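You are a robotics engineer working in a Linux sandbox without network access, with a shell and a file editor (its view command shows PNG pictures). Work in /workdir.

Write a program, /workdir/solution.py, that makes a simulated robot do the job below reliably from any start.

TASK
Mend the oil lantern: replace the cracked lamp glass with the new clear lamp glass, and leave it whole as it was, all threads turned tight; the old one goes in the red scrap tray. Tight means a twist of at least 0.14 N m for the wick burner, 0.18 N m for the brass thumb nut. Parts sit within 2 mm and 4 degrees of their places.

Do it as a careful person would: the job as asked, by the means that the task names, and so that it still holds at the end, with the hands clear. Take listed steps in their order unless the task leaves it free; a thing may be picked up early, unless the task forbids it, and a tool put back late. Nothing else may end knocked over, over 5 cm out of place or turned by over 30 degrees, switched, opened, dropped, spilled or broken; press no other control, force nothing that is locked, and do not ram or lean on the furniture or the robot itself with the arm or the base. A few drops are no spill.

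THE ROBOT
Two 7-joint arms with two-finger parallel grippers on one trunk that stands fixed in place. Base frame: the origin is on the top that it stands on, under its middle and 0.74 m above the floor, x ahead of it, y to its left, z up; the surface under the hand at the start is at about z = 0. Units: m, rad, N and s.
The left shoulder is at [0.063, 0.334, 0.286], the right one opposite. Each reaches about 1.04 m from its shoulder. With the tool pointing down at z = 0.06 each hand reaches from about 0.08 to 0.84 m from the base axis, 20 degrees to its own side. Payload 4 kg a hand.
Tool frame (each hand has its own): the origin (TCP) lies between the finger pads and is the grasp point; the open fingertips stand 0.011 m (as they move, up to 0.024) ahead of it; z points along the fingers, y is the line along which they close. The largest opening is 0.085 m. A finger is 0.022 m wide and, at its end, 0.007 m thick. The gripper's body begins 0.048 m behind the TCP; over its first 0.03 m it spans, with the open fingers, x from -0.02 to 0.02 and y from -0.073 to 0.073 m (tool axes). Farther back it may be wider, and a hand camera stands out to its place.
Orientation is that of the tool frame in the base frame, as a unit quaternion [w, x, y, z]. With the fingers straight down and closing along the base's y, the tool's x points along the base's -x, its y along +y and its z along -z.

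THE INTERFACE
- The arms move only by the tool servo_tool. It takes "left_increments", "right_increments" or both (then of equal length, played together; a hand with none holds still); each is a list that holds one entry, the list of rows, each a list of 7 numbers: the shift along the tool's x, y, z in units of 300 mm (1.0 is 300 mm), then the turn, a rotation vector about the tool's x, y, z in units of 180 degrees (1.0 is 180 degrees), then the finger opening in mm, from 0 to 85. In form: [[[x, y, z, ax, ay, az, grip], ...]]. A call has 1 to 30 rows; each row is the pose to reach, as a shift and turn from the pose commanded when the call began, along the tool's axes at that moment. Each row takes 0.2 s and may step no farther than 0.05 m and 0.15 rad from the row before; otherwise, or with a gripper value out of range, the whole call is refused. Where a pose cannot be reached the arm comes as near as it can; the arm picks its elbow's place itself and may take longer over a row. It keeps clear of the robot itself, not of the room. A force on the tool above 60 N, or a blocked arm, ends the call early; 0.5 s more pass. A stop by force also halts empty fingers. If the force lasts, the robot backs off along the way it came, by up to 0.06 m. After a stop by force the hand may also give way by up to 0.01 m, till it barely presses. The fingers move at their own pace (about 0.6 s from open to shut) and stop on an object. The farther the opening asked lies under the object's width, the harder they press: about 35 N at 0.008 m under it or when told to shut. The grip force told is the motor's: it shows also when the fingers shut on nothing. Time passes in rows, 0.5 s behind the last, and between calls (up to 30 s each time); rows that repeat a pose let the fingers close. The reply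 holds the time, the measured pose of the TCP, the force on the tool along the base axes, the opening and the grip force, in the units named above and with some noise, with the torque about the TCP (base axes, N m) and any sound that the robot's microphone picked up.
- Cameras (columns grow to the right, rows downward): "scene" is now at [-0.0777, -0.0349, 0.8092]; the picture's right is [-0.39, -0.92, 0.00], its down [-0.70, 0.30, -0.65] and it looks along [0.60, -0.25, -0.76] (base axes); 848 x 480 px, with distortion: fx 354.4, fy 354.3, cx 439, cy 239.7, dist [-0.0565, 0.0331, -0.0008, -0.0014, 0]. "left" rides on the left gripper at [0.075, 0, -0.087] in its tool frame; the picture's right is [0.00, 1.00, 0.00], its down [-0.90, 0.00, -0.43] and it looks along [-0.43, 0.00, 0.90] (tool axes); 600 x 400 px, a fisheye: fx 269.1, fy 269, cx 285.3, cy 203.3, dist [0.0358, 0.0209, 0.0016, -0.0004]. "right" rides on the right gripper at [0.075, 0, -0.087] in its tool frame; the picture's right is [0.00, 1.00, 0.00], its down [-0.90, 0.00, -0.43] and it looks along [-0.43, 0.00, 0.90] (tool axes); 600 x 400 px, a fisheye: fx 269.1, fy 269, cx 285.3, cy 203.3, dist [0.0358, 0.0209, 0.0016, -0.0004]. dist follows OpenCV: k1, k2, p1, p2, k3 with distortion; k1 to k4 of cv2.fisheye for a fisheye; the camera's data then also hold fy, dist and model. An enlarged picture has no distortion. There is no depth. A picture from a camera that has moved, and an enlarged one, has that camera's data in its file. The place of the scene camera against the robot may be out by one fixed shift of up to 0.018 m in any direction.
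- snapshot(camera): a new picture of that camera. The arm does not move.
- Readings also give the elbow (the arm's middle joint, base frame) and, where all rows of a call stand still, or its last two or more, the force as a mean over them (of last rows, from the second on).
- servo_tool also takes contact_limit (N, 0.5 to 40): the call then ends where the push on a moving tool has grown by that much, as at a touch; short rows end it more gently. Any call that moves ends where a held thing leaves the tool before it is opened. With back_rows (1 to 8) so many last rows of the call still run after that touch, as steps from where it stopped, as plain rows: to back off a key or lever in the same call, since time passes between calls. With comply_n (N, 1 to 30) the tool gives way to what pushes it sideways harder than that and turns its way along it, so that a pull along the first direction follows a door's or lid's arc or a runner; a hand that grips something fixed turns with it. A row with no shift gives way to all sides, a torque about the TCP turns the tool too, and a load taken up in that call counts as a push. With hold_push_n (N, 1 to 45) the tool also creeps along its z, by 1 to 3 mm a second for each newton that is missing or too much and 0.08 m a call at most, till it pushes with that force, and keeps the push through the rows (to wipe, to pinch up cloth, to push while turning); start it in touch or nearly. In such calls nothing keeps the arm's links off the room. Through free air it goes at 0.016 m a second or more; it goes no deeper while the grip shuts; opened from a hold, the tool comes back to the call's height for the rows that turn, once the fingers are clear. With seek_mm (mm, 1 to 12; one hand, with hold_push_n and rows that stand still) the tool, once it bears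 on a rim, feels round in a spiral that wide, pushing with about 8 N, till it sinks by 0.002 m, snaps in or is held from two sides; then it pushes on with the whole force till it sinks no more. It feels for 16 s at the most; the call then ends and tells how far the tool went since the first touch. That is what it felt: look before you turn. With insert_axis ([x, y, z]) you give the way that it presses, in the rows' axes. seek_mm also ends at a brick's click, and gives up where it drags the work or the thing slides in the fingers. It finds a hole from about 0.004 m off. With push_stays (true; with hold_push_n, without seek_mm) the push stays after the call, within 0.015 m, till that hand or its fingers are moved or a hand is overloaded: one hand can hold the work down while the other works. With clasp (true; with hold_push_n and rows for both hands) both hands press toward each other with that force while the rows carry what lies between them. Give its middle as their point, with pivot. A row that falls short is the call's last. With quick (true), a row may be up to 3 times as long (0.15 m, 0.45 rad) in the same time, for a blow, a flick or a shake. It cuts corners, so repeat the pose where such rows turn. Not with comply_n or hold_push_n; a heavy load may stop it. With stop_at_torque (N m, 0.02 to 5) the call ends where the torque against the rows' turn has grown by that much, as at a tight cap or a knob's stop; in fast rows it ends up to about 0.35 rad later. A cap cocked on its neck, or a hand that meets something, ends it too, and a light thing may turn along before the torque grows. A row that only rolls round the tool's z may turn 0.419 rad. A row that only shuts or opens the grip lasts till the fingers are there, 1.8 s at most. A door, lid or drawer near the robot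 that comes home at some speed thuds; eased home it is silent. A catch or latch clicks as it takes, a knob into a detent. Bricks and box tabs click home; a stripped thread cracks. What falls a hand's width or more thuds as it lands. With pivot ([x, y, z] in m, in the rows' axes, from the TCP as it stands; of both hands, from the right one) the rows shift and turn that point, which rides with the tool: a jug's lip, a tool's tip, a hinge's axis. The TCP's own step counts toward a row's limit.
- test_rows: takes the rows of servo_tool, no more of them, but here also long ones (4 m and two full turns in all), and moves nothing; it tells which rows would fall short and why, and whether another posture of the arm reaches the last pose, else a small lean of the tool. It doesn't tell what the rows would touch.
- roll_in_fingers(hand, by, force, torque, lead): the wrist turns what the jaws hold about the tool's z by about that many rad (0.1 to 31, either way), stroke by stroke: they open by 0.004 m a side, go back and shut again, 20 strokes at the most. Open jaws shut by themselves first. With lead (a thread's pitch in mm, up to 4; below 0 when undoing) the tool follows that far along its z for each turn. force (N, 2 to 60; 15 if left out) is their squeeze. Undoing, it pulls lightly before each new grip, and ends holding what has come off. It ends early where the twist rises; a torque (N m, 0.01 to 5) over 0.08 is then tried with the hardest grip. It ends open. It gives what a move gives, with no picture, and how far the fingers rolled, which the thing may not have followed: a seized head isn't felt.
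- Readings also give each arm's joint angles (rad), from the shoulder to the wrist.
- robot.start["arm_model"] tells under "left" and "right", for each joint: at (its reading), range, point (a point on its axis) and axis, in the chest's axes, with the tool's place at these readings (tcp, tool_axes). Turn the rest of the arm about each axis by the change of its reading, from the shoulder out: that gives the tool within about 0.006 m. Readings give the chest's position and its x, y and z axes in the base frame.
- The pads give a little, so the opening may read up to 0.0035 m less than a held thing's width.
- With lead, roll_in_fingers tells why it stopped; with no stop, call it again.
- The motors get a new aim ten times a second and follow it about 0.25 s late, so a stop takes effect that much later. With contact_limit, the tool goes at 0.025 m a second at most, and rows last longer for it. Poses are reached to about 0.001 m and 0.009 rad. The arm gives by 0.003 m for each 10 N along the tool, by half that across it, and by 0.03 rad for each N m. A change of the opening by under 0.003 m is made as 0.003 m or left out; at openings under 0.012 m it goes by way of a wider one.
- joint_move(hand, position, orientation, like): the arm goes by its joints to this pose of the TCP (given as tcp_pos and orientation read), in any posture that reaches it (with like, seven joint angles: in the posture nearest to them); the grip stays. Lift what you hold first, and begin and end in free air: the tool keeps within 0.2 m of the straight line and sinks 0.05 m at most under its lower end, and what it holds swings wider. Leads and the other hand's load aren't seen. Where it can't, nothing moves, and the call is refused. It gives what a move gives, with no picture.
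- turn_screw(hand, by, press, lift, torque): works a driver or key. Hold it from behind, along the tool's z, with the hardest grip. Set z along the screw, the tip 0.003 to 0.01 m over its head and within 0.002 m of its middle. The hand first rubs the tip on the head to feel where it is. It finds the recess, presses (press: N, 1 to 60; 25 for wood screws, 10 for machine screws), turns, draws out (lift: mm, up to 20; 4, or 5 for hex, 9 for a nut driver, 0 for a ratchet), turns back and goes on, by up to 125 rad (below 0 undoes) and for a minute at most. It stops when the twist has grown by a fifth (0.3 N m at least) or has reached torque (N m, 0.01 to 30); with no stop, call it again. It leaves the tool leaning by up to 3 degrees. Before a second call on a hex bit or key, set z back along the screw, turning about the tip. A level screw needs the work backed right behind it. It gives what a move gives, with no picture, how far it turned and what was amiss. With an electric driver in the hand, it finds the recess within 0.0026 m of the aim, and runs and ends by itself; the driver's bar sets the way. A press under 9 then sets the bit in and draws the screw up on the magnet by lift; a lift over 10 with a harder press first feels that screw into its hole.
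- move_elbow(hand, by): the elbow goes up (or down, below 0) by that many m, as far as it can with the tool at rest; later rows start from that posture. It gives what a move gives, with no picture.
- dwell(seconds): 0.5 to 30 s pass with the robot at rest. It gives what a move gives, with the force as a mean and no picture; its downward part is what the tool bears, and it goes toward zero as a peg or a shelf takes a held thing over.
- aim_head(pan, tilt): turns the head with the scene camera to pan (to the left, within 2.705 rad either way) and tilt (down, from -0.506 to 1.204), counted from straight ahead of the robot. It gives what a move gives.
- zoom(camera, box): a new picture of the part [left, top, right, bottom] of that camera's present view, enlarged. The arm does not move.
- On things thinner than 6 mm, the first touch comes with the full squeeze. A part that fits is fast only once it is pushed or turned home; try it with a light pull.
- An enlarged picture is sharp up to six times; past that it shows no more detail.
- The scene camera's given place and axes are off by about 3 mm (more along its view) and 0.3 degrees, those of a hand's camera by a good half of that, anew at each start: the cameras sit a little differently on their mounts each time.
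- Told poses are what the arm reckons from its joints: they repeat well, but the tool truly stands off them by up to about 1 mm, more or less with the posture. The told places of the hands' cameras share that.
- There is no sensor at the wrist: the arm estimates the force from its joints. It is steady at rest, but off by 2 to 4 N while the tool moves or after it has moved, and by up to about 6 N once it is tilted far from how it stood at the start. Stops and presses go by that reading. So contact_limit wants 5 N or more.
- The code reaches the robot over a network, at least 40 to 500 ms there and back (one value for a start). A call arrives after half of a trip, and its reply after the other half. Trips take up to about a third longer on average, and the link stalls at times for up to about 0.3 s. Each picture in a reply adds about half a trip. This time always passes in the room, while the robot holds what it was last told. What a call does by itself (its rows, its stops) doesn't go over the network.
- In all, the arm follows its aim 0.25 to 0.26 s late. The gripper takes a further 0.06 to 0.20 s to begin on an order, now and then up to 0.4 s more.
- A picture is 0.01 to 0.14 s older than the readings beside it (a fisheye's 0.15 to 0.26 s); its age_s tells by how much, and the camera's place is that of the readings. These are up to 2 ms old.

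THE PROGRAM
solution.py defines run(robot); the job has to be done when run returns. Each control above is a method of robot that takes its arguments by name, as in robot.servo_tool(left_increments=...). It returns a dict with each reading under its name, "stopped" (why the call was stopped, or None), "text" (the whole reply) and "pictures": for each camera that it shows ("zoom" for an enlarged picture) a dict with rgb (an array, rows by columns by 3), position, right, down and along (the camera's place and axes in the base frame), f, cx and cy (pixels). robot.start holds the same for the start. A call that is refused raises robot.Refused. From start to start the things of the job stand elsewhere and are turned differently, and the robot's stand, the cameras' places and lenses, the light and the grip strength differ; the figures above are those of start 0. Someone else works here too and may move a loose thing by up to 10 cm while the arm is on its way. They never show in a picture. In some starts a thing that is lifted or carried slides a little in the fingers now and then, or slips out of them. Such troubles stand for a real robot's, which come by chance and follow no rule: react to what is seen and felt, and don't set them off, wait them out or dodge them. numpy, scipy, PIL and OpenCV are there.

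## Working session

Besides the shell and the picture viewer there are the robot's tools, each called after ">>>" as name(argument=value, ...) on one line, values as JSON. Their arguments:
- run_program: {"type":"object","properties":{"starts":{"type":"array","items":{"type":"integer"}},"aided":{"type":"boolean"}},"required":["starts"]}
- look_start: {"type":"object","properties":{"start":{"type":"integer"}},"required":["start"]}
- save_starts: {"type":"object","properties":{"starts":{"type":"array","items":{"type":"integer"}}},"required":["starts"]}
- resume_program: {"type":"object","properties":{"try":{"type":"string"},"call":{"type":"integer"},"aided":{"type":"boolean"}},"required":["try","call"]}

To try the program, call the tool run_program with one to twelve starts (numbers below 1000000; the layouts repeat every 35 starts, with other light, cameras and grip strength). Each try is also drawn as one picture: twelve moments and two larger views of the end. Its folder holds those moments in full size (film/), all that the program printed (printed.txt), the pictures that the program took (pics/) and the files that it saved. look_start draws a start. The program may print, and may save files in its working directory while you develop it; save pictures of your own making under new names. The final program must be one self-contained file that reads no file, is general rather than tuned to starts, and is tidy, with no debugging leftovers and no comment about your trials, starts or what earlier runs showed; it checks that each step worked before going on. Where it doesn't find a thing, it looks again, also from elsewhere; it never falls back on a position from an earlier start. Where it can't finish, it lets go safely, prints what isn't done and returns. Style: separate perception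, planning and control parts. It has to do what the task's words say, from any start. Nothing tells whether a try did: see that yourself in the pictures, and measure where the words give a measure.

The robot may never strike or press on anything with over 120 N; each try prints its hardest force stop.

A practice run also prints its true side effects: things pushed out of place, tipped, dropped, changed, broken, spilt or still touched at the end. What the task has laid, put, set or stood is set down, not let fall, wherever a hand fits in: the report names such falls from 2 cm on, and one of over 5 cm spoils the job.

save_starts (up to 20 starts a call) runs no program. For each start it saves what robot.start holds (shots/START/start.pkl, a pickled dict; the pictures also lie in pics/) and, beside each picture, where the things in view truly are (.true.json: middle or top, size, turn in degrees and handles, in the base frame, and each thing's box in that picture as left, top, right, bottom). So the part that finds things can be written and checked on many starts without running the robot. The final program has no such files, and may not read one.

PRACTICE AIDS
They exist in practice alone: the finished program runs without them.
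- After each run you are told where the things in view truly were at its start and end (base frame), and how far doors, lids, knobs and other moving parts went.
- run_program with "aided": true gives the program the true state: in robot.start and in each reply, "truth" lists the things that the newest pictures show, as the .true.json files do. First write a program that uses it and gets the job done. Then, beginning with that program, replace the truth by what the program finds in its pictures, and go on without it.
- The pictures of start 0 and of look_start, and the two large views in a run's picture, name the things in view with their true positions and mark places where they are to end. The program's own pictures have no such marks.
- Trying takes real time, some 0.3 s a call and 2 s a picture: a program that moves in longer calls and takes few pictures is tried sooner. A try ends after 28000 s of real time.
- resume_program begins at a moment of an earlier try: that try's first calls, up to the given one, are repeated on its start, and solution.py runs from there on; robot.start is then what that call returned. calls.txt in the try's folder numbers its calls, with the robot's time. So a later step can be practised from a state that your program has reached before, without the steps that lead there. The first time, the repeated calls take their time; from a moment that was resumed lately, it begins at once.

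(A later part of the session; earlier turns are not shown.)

```bash
cd /workdir && cat mk.sh && wc -l src/*.py dev/*.py && cat src/a_head.py
```

```text
cat src/a_head.py src/b_perception.py src/c_planning.py src/d_control.py "$@" > solution.py; python3 -m py_compile solution.py
   237 src/a_head.py
   344 src/b_perception.py
   288 src/c_planning.py
   622 src/d_control.py
    36 dev/drop.py
    25 dev/e1.py
   111 dev/e2.py
    92 dev/e3.py
    53 dev/e4.py
   183 dev/lib.py
   133 dev/log.py
    18 dev/pt.py
    33 dev/x1.py
  2175 total
"""Replace the cracked glass of an oil lantern with the clear one.

The left hand steadies the tank while threads are turned. The right hand looks, takes the
lantern apart, sets the old glass in the scrap tray and builds the lantern up again.
Lengths are in metres, angles in degrees, places in the base frame.
"""
from collections import namedtuple
from contextlib import suppress
from copy import copy
from functools import cached_property

import cv2
import numpy as np
from scipy.spatial.transform import Rotation

# ======================================================================================
# Geometry, and the shapes of the parts
# ======================================================================================

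UP = np.array([0.0, 0.0, 1.0])
FLAT = np.array([1.0, 1.0, 0.0])


def turn(axis, degrees):
    return Rotation.from_euler(axis, degrees, degrees=True).as_matrix()


def heading(degrees):
    return turn("z", degrees)[:, 0]


def bearing(vector):
    return np.degrees(np.arctan2(vector[1], vector[0])) % 360


def wrapped(degrees, period=360):
    return (degrees + period / 2) % period - period / 2


def apart(a, b):
    """Distance of two points as seen from above."""
    return float(np.hypot(*(a - b)[:2]))


class Pose:
    """A frame: its origin p and its axes as the columns of R."""

    def __init__(self, p=(0.0, 0.0, 0.0), R=np.eye(3)):
        self.p, self.R = np.array(p, float), np.array(R, float)

    def __matmul__(self, other):
        return Pose(self.place(other.p), self.R @ other.R)

    def place(self, points):
        return np.asarray(points) @ self.R.T + self.p

    def inverse(self):
        return Pose(-self.R.T @ self.p, self.R.T)

    def shifted(self, by):
        return Pose(self.p + by, self.R)

    def at_height(self, z):
        return Pose(self.p * FLAT + z * UP, self.R)

    def nudged(self, six, axes):
        """Shifted by the first three numbers and turned by the rotation vector of the rest."""
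        return Pose(self.p + axes @ six[:3], Rotation.from_rotvec(axes @ six[3:]).as_matrix() @ self.R)

    @property
    def yaw(self):
        return bearing(self.R[:, 0])

    @property
    def tilt(self):
        return np.degrees(np.arccos(np.clip(self.R[2, 2], -1, 1)))


def upright(p, yaw=0.0):
    return Pose(p, turn("z", yaw))


def lathe(*profile, x=0.0, z=0.0):
    """Corner points of a convex round solid; the profile lists (radius, height)."""
    angle = np.linspace(0, 2 * np.pi, 40, endpoint=False)
    return np.concatenate([np.c_[x + r * np.cos(angle), r * np.sin(angle), np.full(40, z + h)] for r, h in profile])


def block(xs, ys, zs):
    return np.array([(x, y, z) for x in xs for y in ys for z in zs], float)


# A shape is a list of convex solids; its origin lies in the middle of its foot.
ROD_OFFSET, ROD_TOP = 0.049, 0.142
TANK_RADIUS, TANK_TOP = 0.061, 0.036
GLASS_RADIUS, GLASS_HEIGHT = 0.026, 0.090
HOOD_SEAT, NUT_SEAT = 0.120, 0.129
BURNER_TOP, TRAY_FLOOR = 0.068, 0.004
THREAD_LENGTH, THREAD_PITCH = 0.006, 0.001

TANK = [lathe((0.060, 0.0), (TANK_RADIUS, 0.001), (TANK_RADIUS, 0.0326), (0.0576, TANK_TOP))] + [
    lathe((0.00275, TANK_TOP), (0.00275, ROD_TOP), x=side * ROD_OFFSET) for side in (-1, 1)]
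HOOD = [lathe((0.030, 0.0), (0.0343, 0.007), (0.0343, 0.009), (0.015, 0.020)),
        lathe((0.015, 0.020), (0.015, 0.033), (0.004, 0.039)),
        lathe((0.0105, -0.0012), (0.0105, 0.0012)) @ turn("y", 90) + 0.0475 * UP,
        block((-0.043, 0.043), (-0.006, 0.006), (0.0065, 0.009))] + [
    lathe((0.0088, 0.0065), (0.0088, 0.009), x=side * ROD_OFFSET) for side in (-1, 1)]
NUT = [lathe((0.0072, 0.0), (0.0072, 0.0235)), lathe((0.0128, 0.0235), (0.0128, 0.0355), (0.0123, 0.036))]
GLASS = [lathe((GLASS_RADIUS, 0.0), (GLASS_RADIUS, GLASS_HEIGHT))]
TRAY = [np.r_[block((-0.071, 0.071), (-0.056, 0.056), (0.0,)), block((-0.075, 0.075), (-0.060, 0.060), (0.030,))]]


def placed(shape, pose):
    return [pose.place(solid) for solid in shape]


def resting(shape, tilt):
    """The pose in which a shape lies on the table at that tilt, its middle over the origin."""
    axes = turn("y", tilt)
    corners = np.concatenate(shape) @ axes.T
    low, high = corners.min(axis=0), corners.max(axis=0)
    return Pose(-(low + high) / 2 * FLAT - low * UP, axes)


FINGERTIP_EDGE = np.array([0.011, 0.0, 0.024])  # in the tool frame, with the fingers shut


def finger_shape(opening):
    """What the fingers and the palm hide from the hand's camera, in the tool frame."""
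    half = opening / 2
    return [block((-0.025, 0.025), (-0.075, 0.075), (-0.045, -0.06))] + [
        np.r_[block((-0.012, 0.012), (side * half, side * (half + 0.010)), (0.024,)),
              block((-0.020, 0.020), (side * half, side * 0.078), (-0.048,))] for side in (-1, 1)]


def tool_pose(point, yaw, pitch=0.0):
    """Fingers down; yaw points from the hand's camera to them, and pitch leans them that way."""
    return Pose(point, turn("z", yaw) @ turn("y", -pitch) @ np.diag([-1.0, 1.0, -1.0]))


def tool_angles(pose):
    """The yaw and the pitch of a tool pose."""
    return np.array([(bearing(pose.R[:, 1]) - 90) % 360, np.degrees(np.arctan2(-pose.R[2, 0], -pose.R[2, 2]))])


# A thing's width between the fingers, the height of the TCP over its foot, the opening in which
# the fingers come down around it, and the opening that is asked for to hold it.
Grip = namedtuple("Grip", "width height gape squeeze")
NUT_GRIP = Grip(0.025, 0.034, 0.038, 0.006)
HOOD_GRIP = Grip(0.030, 0.043, 0.050, 0.015)
GLASS_GRIP = Grip(0.051, 0.082, 0.076, 0.047)
BURNER_GRIP = Grip(0.028, 0.032, 0.042, 0.018)


class Thing:
    """Something that can stand on the table: how it looks, and where it is now."""

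    def __init__(self, name, body, material, is_round=False, tilts=(0,), parts=()):
        self.name, self.body, self.material, self.is_round, self.parts = name, body, material, is_round, parts
        self.tilts = tilts  # those at which it can come to rest
        corners = np.concatenate(body)
        self.height, self.radius = corners[:, 2].max(), np.hypot(*corners[:, :2].T).max()
        self.state = "loose"
        self.pose = None  # in the base frame, None where it is not known; while it is held, in the tool's

    @property
    def shape(self):
        """Its body with the parts of the same material that are on it."""
        return self.body + [solid for part in self.parts if part.on_lantern and part.material == self.material
                            for solid in placed(part.body, part.seat.shifted(part.lift * UP))]

    @property
    def middle(self):
        return self.pose.place(self.height / 2 * UP)


class Part(Thing):
    """A part of the lantern.

    Off the lantern it is "loose", "held" or "scrapped"; on it "fitted", or "askew" if it has to
    be put on anew, or "dropped" while it is open whether it has fallen back onto its seat.
    On its way to being fitted a nut is first "started" and then "run down".
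    """

    def __init__(self, name, body, material, seat, grip, play, is_round=True, tilts=(0,), state="fitted"):
        super().__init__(name, body, material, is_round, tilts)
        self.seat, self.grip, self.state = upright(seat), grip, state
        self.play = play  # how far off its seat it may be brought and still goes on
        self.lift = 0.0   # how high it stands over its seat
        self.top = seat[2] + self.height + FINGERTIP_EDGE[2]  # the TCP's height when the fingertips touch it there

    @property
    def on_lantern(self):
        return self.state not in ("loose", "held", "scrapped")

    @property
    def has_fallen_over(self):
        return self.state == "loose" and self.pose is not None and self.pose.tilt > 20


class Scene:
    """What is known about the table and the things on it."""

    def __init__(self):
        self.nuts = [Part("thumb nut", NUT, "brass", (side * ROD_OFFSET, 0, NUT_SEAT), NUT_GRIP, 0.0007,
                          tilts=(0, 76.6, 90, 180)) for side in (-1, 1)]
        self.hood = Part("hood", HOOD, "brass", HOOD_SEAT * UP, HOOD_GRIP, 0.0014, is_round=False)
        self.old_glass = Part("cracked glass", GLASS, "smoky", TANK_TOP * UP, GLASS_GRIP, 0.002, tilts=(0, 90))
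        self.new_glass = Part("clear glass", GLASS, "clear", TANK_TOP * UP, GLASS_GRIP, 0.002, tilts=(0, 90), state="loose")
        self.parts = [*self.nuts, self.hood, self.old_glass, self.new_glass]
        self.lantern = Thing("lantern", TANK, "brass", parts=self.parts)
        self.tray = Thing("scrap tray", TRAY, "red")
        self.table = self.tall = None  # masks over GRID
        self.hold = None               # the pose in which the left hand is to steady the tank
        self.steadied = self.burner_tight = self.checked = False

    @property
    def held(self):
        return next((part for part in self.parts if part.state == "held"), None)

    @property
    def loose(self):
        return [thing for thing in (self.lantern, self.tray, *self.parts) if thing.state == "loose"]

    def seat(self, part):
        """Where the part is, or is to be, on the lantern."""
        return self.lantern.pose @ part.seat.shifted(part.lift * UP)

    def solids(self, *but):
        """Everything that is known to stand on the table."""
        return [solid for thing in (self.lantern, self.tray, *self.parts)
                if thing.state in ("loose", "scrapped") and thing.pose and thing not in but
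                for solid in placed(thing.shape, thing.pose)]

    def around(self, thing, *but):
        """The solids before which the thing can't be made out; brass stands out from the tray."""
        return self.solids(thing, *but, self.tray if thing.material == "brass" else None)
```

```bash
cd /workdir && cat src/b_perception.py
```

```text
# ======================================================================================
# Perception
# ======================================================================================

class View:
    """A picture, its camera, and maps of how much each pixel looks like each material."""

    def __init__(self, picture, tool=None, fingers=()):
        self.picture, self.tool = picture, tool
        self.size = picture["rgb"].shape[1::-1]
        self.focal = np.array([picture["f"], picture.get("fy", picture["f"])])
        self.centre = np.array([picture["cx"], picture["cy"]])
        self.told = Pose(picture["position"], np.array([picture["right"], picture["down"], picture["along"]]).T)
        self.camera = self.told
        self.fingers = fingers

    def remount(self, error):
        """Correct the camera's place by how it sits on the hand (six numbers, tool axes)."""
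        self.camera = self.told.nudged(error, self.tool.R)
        return self

    def without(self, solids):
        """The same view with what these solids cover left out."""
        view = copy(self)
        view.hidden = self.hidden | self.cover(solids, 2)
        return view

    def project(self, points):
        local = (np.asarray(points) - self.camera.p) @ self.camera.R
        across, depth = local[..., :2], local[..., 2:]
        k = self.picture.get("dist")
        if self.picture.get("model") == "fisheye":
            radius = np.linalg.norm(across, axis=-1, keepdims=True) + 1e-12
            angle = np.arctan2(radius, depth)
            across = across / radius * angle * np.polyval([*k[::-1], 1], angle ** 2)
        else:
            across = across / np.maximum(depth, 1e-3)
            if k is not None:
                across = across * np.polyval([k[4], k[1], k[0], 1], np.sum(across ** 2, axis=-1, keepdims=True))
        return self.centre + self.focal * across

    def shows(self, pixels, border=0):
        return np.all((pixels >= border) & (pixels <= np.array(self.size) - 1 - border), axis=-1)

    def pixels_per_metre(self, point):
        return self.focal[0] / np.linalg.norm(point - self.camera.p)

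    def cover(self, solids, grow=0):
        """Mask of the pixels that the solids cover."""
        mask = np.zeros(self.size[::-1], np.uint8)
        for solid in solids:
            pixels = np.clip(self.project(solid), -2e4, 2e4)
            cv2.fillConvexPoly(mask, cv2.convexHull(np.round(pixels * 8).astype(np.int32)), 1, shift=3)
        return cv2.dilate(mask, disc(grow)) if grow else mask

    @cached_property
    def hidden(self):
        return self.cover(self.fingers, 2)

    @cached_property
    def tones(self):
        """Greenness, yellowness and brightness (logarithms), counted from the grey table's."""
        red, green, blue = np.log(cv2.GaussianBlur(self.picture["rgb"].astype(np.float32), (0, 0), 1.0) + 4).transpose(2, 0, 1)
        tones = np.dstack([green - red, green - blue, green])
        grey = (np.abs(tones[..., 0] + 0.08) < 0.2) & (np.abs(tones[..., 1] - 0.15) < 0.25) & (green > 4.1)
        return tones - np.median(tones[grey] if grey.any() else tones.reshape(-1, 3), axis=0)

    def material(self, name):
        green, yellow, bright = self.tones.transpose(2, 0, 1)
        if name == "brass":
            return ramp(yellow, 0.10, 0.50) * ramp(green, -0.95, -0.70)
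        if name == "red":
            return ramp(-green, 0.25, 0.75) * ramp(-yellow, -0.45, -0.25)
        if name == "clear":
            return ramp(green, 0.0, 0.11) * ramp(bright, -0.9, -0.6)
        return ramp(green - bright, 0.2, 0.7)


def ramp(values, low, high):
    return np.clip((values - low) / (high - low), 0, 1)


def disc(radius):
    return cv2.getStructuringElement(cv2.MORPH_ELLIPSE, (2 * int(radius) + 1,) * 2)


def sample(image, pixels):
    """Interpolated values at a two-dimensional array of pixels."""
    return cv2.remap(image, pixels.astype(np.float32), None, cv2.INTER_LINEAR, borderMode=cv2.BORDER_REPLICATE)


def outline(view, shape, pose, spacing=0.0015):
    """Points of the shape (own frame) on its outline, their outward normals in the picture, and which are in sight."""
    projected = [view.project(solid).astype(np.float32) for solid in placed(shape, pose)]
    corners = [cv2.convexHull(pixels, returnPoints=False)[:, 0] for pixels in projected]
    step = max(1.5, spacing * view.pixels_per_metre(pose.p))
    points, normals, in_sight = [], [], []
    for index, (solid, pixels, ring) in enumerate(zip(shape, projected, corners)):
        ring = np.r_[ring, ring[0]]
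        sides = np.diff(pixels[ring], axis=0)
        lengths = np.linalg.norm(sides, axis=1) + 1e-9
        run = np.r_[0, np.cumsum(lengths)]
        at = np.arange(step / 2, min(run[-1], 400 * step), step)
        side = np.searchsorted(run, at) - 1
        share = ((at - run[side]) / lengths[side])[:, None]
        point = solid[ring[side]] * (1 - share) + solid[ring[side + 1]] * share
        normal = sides[side][:, ::-1] * [1, -1] / lengths[side, None]
        beyond = view.project(pose.place(point)) + normal * step / 2
        column, row = np.clip(np.round(beyond), 0, np.array(view.size) - 1).astype(int).T
        keep = view.cover(placed(shape[:index] + shape[index + 1:], pose))[row, column] == 0
        points.append(point[keep])
        normals.append(normal[keep])
        in_sight.append((view.shows(beyond, 3) & (view.hidden[row, column] == 0))[keep])
    return np.concatenate(points), np.concatenate(normals), np.concatenate(in_sight)


def find_edges(likeness, pixels, normals, reach):
    """Where, along each normal, the material ends: the offset, and how clear that edge is."""
    width = 4
    offsets = np.arange(-int(reach) - width - 1, int(reach) + width + 2)
    profiles = sample(likeness, pixels[:, None] + offsets[None, :, None] * normals[:, None])
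    taps = np.arange(-width, width + 1)
    kernel = -taps * np.exp(-0.5 * (taps / 2.0) ** 2)
    fall = cv2.filter2D(profiles, -1, kernel[None] / kernel[:width].sum())[:, width:-width]
    offsets = offsets[width:-width]
    best = 1 + np.argmax((fall * (1 - 0.5 * (offsets / offsets[-1]) ** 2))[:, 1:-1], axis=1)
    before, peak, after = (fall[np.arange(len(best)), best + k] for k in (-1, 0, 1))
    fine = np.clip(0.5 * (before - after) / np.minimum(before - 2 * peak + after, -1e-6), -1, 1)
    return offsets[best] + fine, peak


class Fit:
    """A fitted pose, the share of its outline that is in sight, and the share of that which was seen."""

    def __init__(self, pose=None, match=0.0, in_sight=0.0, mount=None):
        self.pose, self.match, self.in_sight, self.mount = pose, match, in_sight, mount

    @property
    def score(self):
        return self.match * min(1.0, self.in_sight / 0.5)


def fit_outline(views, shape, material, guess, freedom, reach=0.008, axes=np.eye(3), calibrate=False):
    """Move a shape from the guess until its outline lies on the material's edges in all views.

    Freedom tells how far the guess may be off along and about the axes; zero holds it fixed.
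    With calibrate, the place of the camera on the hand is fitted along with the pose.
    """
    doubt = np.r_[freedom, MOUNT_DOUBT * calibrate, EDGE_DOUBT]
    free = np.flatnonzero(doubt)
    likeness = [view.material(material) for view in views]

    def unpack(values):
        full = np.zeros(13)
        full[free] = values * doubt[free]
        if calibrate:
            for view in views:
                view.remount(full[6:12])
        return guess.nudged(full[:6], axes), full[6:12], full[12]

    def misses(values, edges):
        pose, _, swell = unpack(values)
        return np.concatenate([np.sum((view.project(pose.place(points)) - seen) * normals, axis=1) / zoom + swell
                               for view, points, normals, seen, zoom in edges])

    values = np.zeros(len(free))
    for span in np.r_[np.geomspace(reach, 0.0015, 5), 0.0015]:
        pose = unpack(values)[0]
        edges, expected, whole = [], 0, 0
        for view, image in zip(views, likeness):
            points, normals, in_sight = outline(view, shape, pose)
            points, normals, whole = points[in_sight], normals[in_sight], whole + len(points)
            if len(points):
                pixels = view.project(pose.place(points))
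                zoom = view.focal[0] / np.linalg.norm(pose.place(points) - view.camera.p, axis=1)
                offset, strength = find_edges(image, pixels, normals, max(3, span * zoom.mean()))
                keep = strength > 0.15
                edges.append((view, points[keep], normals[keep], (pixels + offset[:, None] * normals)[keep], zoom[keep]))
                expected += len(points)
        if sum(len(edge[1]) for edge in edges) < 15:
            return Fit(guess, 0.0, expected / max(whole, 1))
        for _ in range(3):
            miss = misses(values, edges)
            slopes = np.array([misses(values + 0.01 * step, edges) - miss for step in np.eye(len(free))]) / 0.01
            weights = 1 / (1 + (miss / (span / 4)) ** 2) / (3 * EDGE_DOUBT) ** 2
            values -= np.linalg.solve(slopes * weights @ slopes.T + np.eye(len(free)), slopes * weights @ miss + values)
    slack = max(0.0008, 1.2 / np.concatenate([edge[4] for edge in edges]).mean())
    pose, mount, _ = unpack(values)
    return Fit(pose, np.sum(np.abs(misses(values, edges)) < slack) / expected, expected / whole, mount)


EDGE_DOUBT = 0.0002
MOUNT_DOUBT = np.array([0.002, 0.002, 0.002, 0.003, 0.003, 0.003])
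ON_TABLE = np.array([0.02, 0.02, 0, 0, 0, 0.3])
GOOD_MATCH, SURE_MATCH = 0.65, 0.75
GRID_STEP = 0.005
GRID = np.stack(np.meshgrid(np.arange(0.0, 1.0, GRID_STEP), np.arange(-0.8, 0.5, GRID_STEP), [0.0], indexing="ij"), -1)[:, :, 0]


def likely_places(views, shape, material, count, allowed=True):
    """The cells of GRID where the shape would best explain a lone patch of the material in the views."""
    places = GRID.reshape(-1, 3)
    corners = np.concatenate(shape)
    corners = corners[np.unique(np.argmax(corners @ PROBES.T, axis=0))]
    middle = corners.mean(axis=0)
    total, seen, struck = np.zeros(len(places)), np.zeros(len(places)), np.zeros(len(places), bool)
    looks = []
    for view in views:
        pixels = view.project(places + middle)
        likeness = view.material(material) * (1 - view.hidden)
        shown = view.shows(pixels) & (sample(view.hidden, pixels.reshape(-1, 2, 2)).ravel() == 0)
        struck |= shown & (sample(cv2.blur(likeness, (7, 7)), pixels.reshape(-1, 2, 2)).ravel() > 0.25)
        looks.append((view, cv2.integral(likeness), shown))
    for view, sums, shown in looks:
        chosen = np.flatnonzero(shown & struck)
        pixels = view.project(places[chosen, None] + corners)
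        low, high = pixels.min(axis=1), pixels.max(axis=1)
        inner, inner_area = box_sums(sums, low, high)
        outer, outer_area = box_sums(sums, low - 0.2 * (high - low), high + 0.2 * (high - low))
        total[chosen] += inner / (inner_area + 1) - 1.5 * (outer - inner) / (outer_area - inner_area + 1)
        seen[chosen] += 1
    score = total / (seen + 0.5) * np.ravel(allowed)
    found = []
    while len(found) < count and score.max() > 0.05:
        found.append(places[np.argmax(score)])
        score[np.linalg.norm(places - found[-1], axis=1) < 0.5 * np.ptp(corners[:, :2], axis=0).max()] = 0
    return found


PROBES = np.array([turn("z", around) @ turn("y", up)[:, 0] for around in range(0, 360, 30) for up in (-60, -10, 10, 60)])


def box_sums(sums, low, high):
    limit = np.array(sums.shape[::-1]) - 1
    (left, top), (right, bottom) = (np.clip(np.round(corner), 0, limit).astype(int).T for corner in (low, high))
    return sums[bottom, right] - sums[top, right] - sums[bottom, left] + sums[top, left], (right - left) * (bottom - top)


def search(view, thing, allowed=True):
    """The best fit of the thing in the allowed cells of GRID, in any way that it can rest there."""
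    fits = [Fit()]
    for tilt in thing.tilts:
        rest = resting(thing.shape, tilt)
        shape = placed(thing.shape, rest)
        turns = range(0, 360, 30) if tilt % 180 else (0,) if thing.is_round else range(0, 180, 30)
        for place in likely_places([view], shape, thing.material, 3, allowed):
            for yaw in turns:
                fits.append(fit_outline([view], shape, thing.material, upright(place, yaw), ON_TABLE, 0.02))
                fits[-1].pose = fits[-1].pose @ rest
    return max(fits, key=lambda fit: fit.score)


def refit(view, thing):
    """The fit of the thing near to where it was."""
    return fit_outline([view], thing.shape, thing.material, thing.pose, ON_TABLE, 0.01) if thing.pose else Fit()


def examine(view, thing, near):
    """The best fit of the thing in a close view: as it was, or else in any way near that point."""
    fit = refit(view, thing)
    if fit.score < 0.9:
        fit = max(fit, search(view, thing, np.linalg.norm((GRID - near) * FLAT, axis=-1) < 0.04), key=lambda fit: fit.score)
    return fit


def locate(view, look_closer, scene, things):
    """Look for the things where they were, and else all over the table; returns the poses of those found.

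    What seems to be the thing in a new place is fitted in an enlarged picture, which look_closer takes.
    """
    fits = {thing: refit(view.without(scene.around(thing)), thing) for thing in things}
    found = {thing: fit.pose for thing, fit in fits.items() if fit.score > GOOD_MATCH}
    allowed = True if scene.table is None else distance_to(scene.table) < 0.02
    for thing in things:
        if thing in found or (thing.pose and fits[thing].in_sight < 0.5):
            continue
        others = scene.around(thing, *things) + [solid for other, pose in found.items()
                                                 for solid in placed(other.shape, pose) if other is not scene.tray]
        for place in likely_places([view.without(others)], thing.shape, thing.material, 5, allowed):
            close = look_closer(place + thing.height / 2 * UP, thing.radius + thing.height / 2 + 0.02)
            fit = examine(close.without(others), thing, place)
            if fit.score > SURE_MATCH:
                found[thing] = fit.pose
                break
    return found


def pose_in_fingers(view, part):
    """How the held part sits in the tool frame: as before, unless it has clearly slid, turned or swung."""
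    shape = placed(part.shape, part.pose)
    downs, turns, spin = (0, 0.004, 0.008, 0.012), (0,) if part.is_round else (0, -6, 6, -12, 12), 0.1 * (not part.is_round)

    def best(starts, freedom):
        fits = [fit_outline([view], shape, part.material, view.tool @ start, freedom, 0.003, view.tool.R) for start in starts]
        return max(fits, key=lambda fit: fit.match * fit.in_sight)

    slid = best([Pose(down * UP, turn("z", by)) for down in downs for by in turns], [0.0007, 0.0004, 0.004, 0, 0, spin])
    if slid.match < 0.85:
        swung = best([Pose(down * UP, turn("y", by)) for down in downs[::2] for by in (-24, -12, 0, 12, 24)],
                     [0.002, 0.0004, 0.004, 0, 0.1, spin])
        if swung.match > max(slid.match + 0.12, 0.8) and swung.in_sight > 0.3:
            return view.tool.inverse() @ swung.pose @ part.pose
    if slid.match < 0.5 or slid.in_sight < 0.2:
        return part.pose
    change = view.tool.inverse() @ slid.pose
    return Pose(change.p * UP * (abs(change.p[2]) > 0.0015), change.R) @ part.pose


def tray_is_filled(view, tray):
    """Whether something dark stands or lies on the tray's floor."""
    floor = view.cover([tray.pose.place(block((-0.058, 0.058), (-0.044, 0.044), (TRAY_FLOOR,)))]) > view.hidden
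    red = (view.tones[..., 2] - view.tones[..., 0])[floor]
    return red.size > 100 and np.mean(red < np.percentile(red, 75) - 0.45) > 0.06


def map_table(view, known):
    """Two masks over GRID: table that is bare or bears a known solid, and unknown things that may be tall."""
    things = view.cover(known, 7)
    beside = (view.cover(known, 22) > things) & (view.hidden == 0)
    tones = cv2.GaussianBlur(view.tones, (0, 0), 1.0)
    green, yellow, bright = (tones - np.median(tones[beside], axis=0)).transpose(2, 0, 1)
    shade = bright + 1.5 * yellow
    slope = np.hypot(cv2.Sobel(shade, -1, 1, 0), cv2.Sobel(shade, -1, 0, 1)) / 8
    plain = (np.abs(green) < 0.09) & (np.abs(yellow) < 0.08) & (shade > -0.8) & (shade < 0.4) & (slope < 0.03)
    plain = cv2.morphologyEx((plain & (view.hidden == 0)).astype(np.uint8), cv2.MORPH_OPEN, disc(3))
    labels = cv2.connectedComponents(plain, connectivity=4)[1]
    around = np.bincount(labels[beside], minlength=labels.max() + 1)
    around[0] = 0
    table = np.isin(labels, np.flatnonzero(around > 0.15 * around.sum())) | (things > 0)
    table = cv2.dilate(cv2.morphologyEx(table.astype(np.uint8), cv2.MORPH_CLOSE, disc(6)), disc(2))
    # Past the table's edge lies the plain floor; what stands on the table has colour or dark marks.
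    marked = ((np.abs(green) > 0.15) | (np.abs(yellow) > 0.25) | (bright < -0.7)) & (table == 0) & (view.hidden == 0)
    marked = cv2.morphologyEx(marked.astype(np.uint8), cv2.MORPH_OPEN, disc(2))
    pixels = view.project(GRID)
    shown = view.shows(pixels)
    table, marked, hidden = ((sample(mask, pixels) > 0) & shown for mask in (table, marked, view.hidden))
    return table, ~table & ((distance_to(marked) < 0.09) | hidden)


def distance_to(cells):
    """For each cell of GRID, how far it is to the nearest of the given cells."""
    return cv2.distanceTransform((~cells).astype(np.uint8), cv2.DIST_L2, 5) * GRID_STEP
```

```bash
cd /workdir && cat src/c_planning.py
```

```text
# ======================================================================================
# Planning
# ======================================================================================

WRIST_MIDDLE, WRIST_SWEEP = 195.0, 220.0  # the range of yaws in which the right hand turns at ease
YAWS = np.arange(45.0, 316.0, 22.5)
STEADY_PITCH = 55.0                  # of the left hand on the tank
GRIP_PITCH, MOST_PITCH = 40.0, 45.0  # of the right hand when it rights what has fallen over
OVERVIEW_HEIGHT = 0.38
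VIEWPOINTS = [(0.0, 0.0, 0), (0.14, 0.06, 0), (-0.12, 0.06, 0), (0.24, 0.04, 70), (0.0, 0.10, -80)]  # along, before, turned
SHOULDER = np.array([0.063, -0.334, 0.286])
UPPER_ARM, FOREARM, WRIST_TO_TCP = 0.42, 0.314, 0.31
LOWEST_ELBOW = 0.42                  # that keeps the upper arm above all things on the table


def hand_balls(opening):
    """Balls (x, y, z, radius) in the tool frame that together enclose a hand and its wrist."""
    half = opening / 2
    balls = [(0, 0, -0.075, 0.028), (0, 0, -0.125, 0.046), (0, 0, -0.18, 0.05), (0, 0, -0.24, 0.055),
             (0.078, 0, -0.100, 0.028), (0.045, 0, -0.115, 0.028)]
    for side in (-1, 1):
        balls += [(0, side * (half + 0.003), 0.011, 0.012), (0, side * (half + 0.006), -0.010, 0.013),
                  (0, side * (half + 0.014), -0.034, 0.017), (0, side * (0.036 + 0.4 * half), -0.068, 0.022)]
    return np.array(balls)


def elbow_for(wrist):
    """Where the right elbow is when it stands as high as it can."""
    far = np.linalg.norm(wrist - SHOULDER, axis=-1, keepdims=True)
    forward = (wrist - SHOULDER) / far
    upward = (UP - forward * forward[..., 2:]) / np.sqrt(1.0001 - forward[..., 2:] ** 2)
    along = np.clip((far ** 2 + UPPER_ARM ** 2 - FOREARM ** 2) / (2 * far), -UPPER_ARM, UPPER_ARM)
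    return SHOULDER + along * forward + np.sqrt(UPPER_ARM ** 2 - along ** 2) * upward


class Room:
    """How much room there is among the things on the table."""

    def __init__(self, scene, but, hold):
        self.heights = np.where(scene.tall, 0.28, -1.0).astype(np.float32)
        solids = scene.solids(but)
        if hold:
            solids += [lathe((ball[3] + 0.015, 0.28)) + hold.place(ball[:3]) * FLAT for ball in hand_balls(0)]
        for solid in sorted(solids, key=lambda solid: solid[:, 2].max()):
            cells = np.round((solid[:, :2] - GRID[0, 0, :2]) / GRID_STEP)[:, ::-1].astype(np.int32)
            layer = cv2.fillConvexPoly(np.full_like(self.heights, -1), cv2.convexHull(cells), float(solid[:, 2].max()))
            self.heights = np.maximum(self.heights, layer)
        self.distances = {}

    def beside(self, points, height):
        """Distance from the points to the nearest thing that reaches above the height."""
        level = int(np.floor(height / 0.005))
        if level not in self.distances:
            self.distances[level] = distance_to(self.heights > level * 0.005)
        cells = (points[..., 1::-1] - GRID[0, 0, 1::-1]) / GRID_STEP
        return sample(self.distances[level], cells if cells.ndim == 3 else cells.reshape(1, 1, 2)).squeeze()

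    def for_arm(self, tool, opening, shifts=np.zeros(3)):
        """The least gap around the right hand and forearm on their way straight down into the pose.

        The pose is shifted over the table by each of the shifts. Where the arm would be strained the gap is -1.
        """
        poses = (tool, tool_pose(tool.p, tool_angles(tool)[0])) if abs(tool_angles(tool)[1]) > 5 else (tool,)
        centres = [(pose.place(ball[:3]), ball[3]) for pose in poses for ball in hand_balls(opening)]
        gaps = [self.beside(shifts + centre, centre[2] - radius) - radius for centre, radius in centres]
        wrist = tool.place(-WRIST_TO_TCP * UP)
        elbow = elbow_for(shifts + wrist)
        forearm = elbow - shifts - wrist
        gaps += [self.beside(shifts + wrist + share * forearm, wrist[2] + share * (LOWEST_ELBOW - wrist[2]) - 0.06) - 0.06
                 for share in (0, 0.25, 0.5)]
        at_ease = (elbow[..., 2] > LOWEST_ELBOW) & (forearm @ tool.R[:, 2] < 0.25 * FOREARM)
        return np.where(at_ease, np.min(gaps, axis=0), -1.0)


def yaw_near(yaw, period, wish=WRIST_MIDDLE):
    """Of the yaws that are as good as the given one, that nearest to the wish."""
    return wish + wrapped(yaw - wish, period)


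def seat_yaw(scene, part=None):
    """The yaw for work on the lantern: the fingers close along the line of its rods, but across it for a glass."""
    yaw = yaw_near(scene.lantern.pose.yaw + (0 if part and part.body is GLASS else 90), 180)
    if part is scene.hood is scene.held:
        yaw += wrapped(scene.lantern.pose.yaw - (tool_pose(np.zeros(3), yaw) @ part.pose).yaw, 180)
    return yaw


def straight_way(start, goal, step, degrees):
    """Tool poses along a straight line; the yaw runs evenly, never through the wrist's dead end at zero."""
    angles, change, way = tool_angles(start), tool_angles(goal) - tool_angles(start), goal.p - start.p
    count = int(max(np.linalg.norm(way) / step, np.linalg.norm(change) / degrees)) + 1
    return [tool_pose(start.p + share * way, *(angles + share * change)) for share in np.arange(1, count + 1) / count]


def travel_height(scene):
    """The height of the TCP at which the right hand and its load pass over the lantern and its parts."""
    part = scene.held
    below = np.linalg.norm(np.concatenate(placed(part.shape, part.pose)), axis=1).max() if part else FINGERTIP_EDGE[2]
    return max(solid[:, 2].max() for solid in scene.solids()) + below + 0.018


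def pose_above(scene, tool):
    """The pose at travel height, or higher if the tool is, in which the fingers point down at it."""
    return tool_pose(tool.p * FLAT + max(tool.p[2], travel_height(scene)) * UP, tool_angles(tool)[0])


def choose_viewpoints(scene):
    """The places from which to look over the table: for each, a high tool pose and a lower one."""
    yaw = seat_yaw(scene)
    return [[tool_pose(scene.lantern.pose.p + along * heading(yaw - 90) + (0.03 - before) * heading(yaw) + height * UP,
                       np.clip(yaw + turned, 90, 300)) for height in (OVERVIEW_HEIGHT, OVERVIEW_HEIGHT - 0.07)]
            for along, before, turned in VIEWPOINTS]


def choose_lookouts(scene, part):
    """Tool poses from which to look closely at a loose part, the best first."""
    return [tool_pose(part.middle * FLAT + (part.height + 0.06) * UP, tool_angles(tool)[0]) for tool in choose_grips(scene, part)]


def grips_for(part, pose, aslant=False):
    """The tool poses in which a part that rests in that pose can be gripped: from above, or aslant to right it."""
    if pose.tilt < 20:
        yaws = YAWS if part.is_round else (pose.yaw + np.array([90, 270])) % 360
        return [tool_pose(pose.p + part.grip.height * UP, yaw) for yaw in yaws if YAWS[0] <= yaw <= YAWS[-1]]
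    if pose.tilt > 135:  # a nut on its head is taken by the shank
        point, depth = pose.place(0.008 * UP), 0.013
        angles = [(yaw, side * GRIP_PITCH) for yaw in YAWS for side in (-1, 1)]
    else:
        point = pose.place((part.height - part.grip.width / 4) * UP)
        depth, toward_top = min(point[2] - 0.003, 0.018), bearing(pose.R[:, 2])
        angles = [(toward_top, -GRIP_PITCH), ((toward_top + 180) % 360, GRIP_PITCH)]
    return [tool_pose(point - depth * UP, yaw, pitch * aslant) @ Pose(-FINGERTIP_EDGE * [np.sign(pitch) * aslant, 1, 1])
            for yaw, pitch in angles if YAWS[0] - 10 <= yaw <= YAWS[-1] + 10]


def choose_grips(scene, part):
    """The tool poses for gripping a loose part: first those that let it be righted, then those with the most room."""
    room = Room(scene, part, scene.steadied and scene.hold)

    def ranked(aslant, least_gap):
        gaps = [(room.for_arm(tool, part.grip.gape), tool) for tool in grips_for(part, part.pose, aslant)]
        gaps.sort(key=lambda gap: 4e-5 * abs(tool_angles(gap[1])[0] - WRIST_MIDDLE) - min(gap[0], 0.03))
        return [tool for gap, tool in gaps if gap > least_gap]

    return (ranked(True, 0.002) if part.has_fallen_over and part is not scene.old_glass else []) + ranked(False, -0.025)


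def grip_room(scene, part, hold):
    room = Room(scene, part, hold)
    return max(room.for_arm(tool, part.grip.gape) for tool in grips_for(part, part.pose))


def swing_of(part):
    """By how much the held part leans in the fingers: the pitch of the hand that sets it upright."""
    return np.degrees(np.arctan2(-part.pose.R[0, 2], -part.pose.R[2, 2]))


def release_pitches(part):
    """The pitches of the hand at which the held part can be left to rest, the most upright way first."""
    needed = [swing_of(part) - np.copysign(tilt, swing_of(part)) for tilt in part.tilts]
    return [np.clip(pitch, -MOST_PITCH, MOST_PITCH) for pitch in needed if abs(pitch) < max(MOST_PITCH + 12, min(np.abs(needed)) + 1)]


def tool_for(part, point, yaw, pitch=None):
    """The tool pose that brings the held part down on that point; upright, unless a pitch is given."""
    tool = tool_pose(np.zeros(3), yaw, swing_of(part) if pitch is None else pitch)
    pose = tool @ part.pose
    over_point = pose.place(part.height / 2 * UP * (pose.tilt > 20))
    return tool.shifted(point - over_point * FLAT - lowest(part, pose) * UP)


def lowest(part, pose):
    return np.concatenate(placed(part.shape, pose))[:, 2].min()


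def settled(part, pose):
    """How the part comes to rest when it is let go in that pose."""
    tilt = min(part.tilts, key=lambda tilt: abs(tilt - pose.tilt))
    yaw = bearing(pose.R[:, 2]) if tilt % 180 else pose.yaw
    return upright(pose.place(part.height / 2 * UP) * FLAT, yaw) @ resting(part.shape, tilt)


def choose_spots(scene, part):
    """Tool poses for setting the held part down on the table, the best first.

    A part that can't be righted in this grip is laid so that it can be gripped aslant next.
    """
    off_edge = distance_to(~scene.table & ~scene.tall)
    off_lantern = np.linalg.norm(GRID - scene.lantern.pose.p, axis=-1)
    is_upright = abs(swing_of(part)) < 20
    room = Room(scene, part, is_upright and scene.hold)
    around_part = room.beside(GRID, 0.0) - (part.radius if is_upright else np.hypot(part.radius, part.height / 2))
    liking = np.minimum(off_edge, 0.13) + np.minimum(around_part, 0.04) - 0.3 * np.abs(off_lantern - 0.16)
    allowed = scene.table & (off_edge > part.radius + 0.025) & (around_part > 0.008) & (off_lantern < 0.35)
    choices = []
    for rank, pitch in enumerate(release_pitches(part)):
        for yaw in YAWS:
            tool = tool_for(part, np.zeros(3), yaw, pitch)
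            gap, rest = room.for_arm(tool, part.grip.gape, GRID), settled(part, tool @ part.pose)
            if rest.tilt > 20 and abs(pitch) < 20:
                gap = np.minimum(gap, np.max([room.for_arm(grip, part.grip.gape, GRID) for grip in grips_for(part, rest, True)], axis=0))
            score = np.where(allowed & (gap > 0.004), liking + 5 * np.minimum(gap, 0.022), -np.inf)
            cell = np.unravel_index(np.argmax(score), score.shape)
            if np.isfinite(score[cell]):
                choices.append((score[cell] - rank - 2e-4 * abs(yaw - WRIST_MIDDLE), tool.shifted(GRID[cell])))
    return [tool for _, tool in sorted(choices, key=lambda choice: -choice[0])]


def choose_tray_spots(scene, part):
    """Tool poses for setting the held part squarely into the middle of the tray, the best first."""
    room, tray = Room(scene, scene.tray, scene.steadied and scene.hold), scene.tray.pose
    yaws = [yaw_near(tray.yaw, 90) + by for by in (0, -90, 90)]
    tools = [tool_for(part, tray.p + TRAY_FLOOR * UP, yaw, min(release_pitches(part), key=abs)) for yaw in yaws]
    return sorted(tools, key=lambda tool: -min(room.for_arm(tool, part.grip.gape), 0.03))


def choose_holds(scene):
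    """Poses in which the left hand's shut fingertips rest on the tank between the rods, the best first."""
    lantern = scene.lantern.pose
    touch = lantern.p + 0.049 * heading(yaw_near(lantern.yaw + 90, 180, 60)) + TANK_TOP * UP
    holds = [tool_pose(touch, yaw, STEADY_PITCH) @ Pose(-FINGERTIP_EDGE) for yaw in (275, 265, 255, 285, 295)]
    return sorted(holds, key=lambda hold: len(parts_in_way(scene, hold)))


def parts_in_way(scene, hold):
    """The loose parts that the left hand would come too near on its way to that pose, and nuts that it would bar."""
    balls = hand_balls(0)
    centres = np.concatenate([hold.shifted(-back * hold.R[:, 2] * FLAT).place(balls[:, :3]) for back in (0, 0.02, 0.04)])
    radii = np.tile(balls[:, 3], 3)
    blocking = []
    for part in scene.parts:
        if part.state == "loose" and part.pose:
            offsets = centres[:, None] - np.concatenate(placed(part.shape, part.pose))
            offsets[..., 2] = np.maximum(offsets[..., 2], 0)
            if np.min(np.linalg.norm(offsets, axis=-1) - radii[:, None]) < 0.014 or (
                    part in scene.nuts and grip_room(scene, part, hold) < min(grip_room(scene, part, None), 0.002)):
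                blocking.append(part)
    return blocking


def points_around(play):
    """Offsets, the smallest first, that leave no point nearby farther than the play from one of them."""
    rings = [(1.0, 0), (1.73, 30), (2.0, 0)]
    return [np.zeros(3)] + [1.7 * play * size * heading(start + angle) for size, start in rings for angle in range(0, 360, 60)]


def strokes_for(lift):
    """Equal turns of the wrist that together move a nut that far up its thread."""
    degrees = 360 * lift / THREAD_PITCH
    count = int(abs(degrees) / WRIST_SWEEP) + 1
    return [degrees / count] * count


def next_step(scene):
    """What is to be done next and to which part, or None once the lantern is mended."""
    old, new, hood = scene.old_glass, scene.new_glass, scene.hood
    if scene.held:
        return ("scrap" if scene.held is old else "set aside"), scene.held
    for part in scene.parts:
        if part.has_fallen_over:
            return "pick up", part
    for part in scene.parts:
        if part.state == "askew" or (part.on_lantern and old.on_lantern):
            return ("unscrew" if part in scene.nuts else "take off"), part
    if old.state != "scrapped":
        return "pick up", old
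    if not scene.burner_tight:
        return "tighten burner", scene.lantern
    for part in (new, hood, *sorted(scene.nuts, key=lambda nut: (nut.state == "loose", nut.lift))):
        if part.state == "loose":
            return "put on", part
        if part.state == "started":
            return "run down", part
    if any(nut.state != "fitted" for nut in scene.nuts):
        return "tighten nuts", scene.lantern
    return None if scene.checked else ("check", scene.lantern)


def left_to_do(scene):
    jobs = [("the cracked glass is not in the scrap tray", scene.old_glass.state != "scrapped"),
            ("the clear glass is not fitted", scene.new_glass.state != "fitted"),
            ("the hood is not fitted", scene.hood.state != "fitted"),
            ("the wick burner is not known to be tight", not scene.burner_tight),
            ("the thumb nuts are not both tight", any(nut.state != "fitted" for nut in scene.nuts)),
            ("the lantern has not passed its last check", not scene.checked)]
    return [job for job, is_open in jobs if is_open]
```

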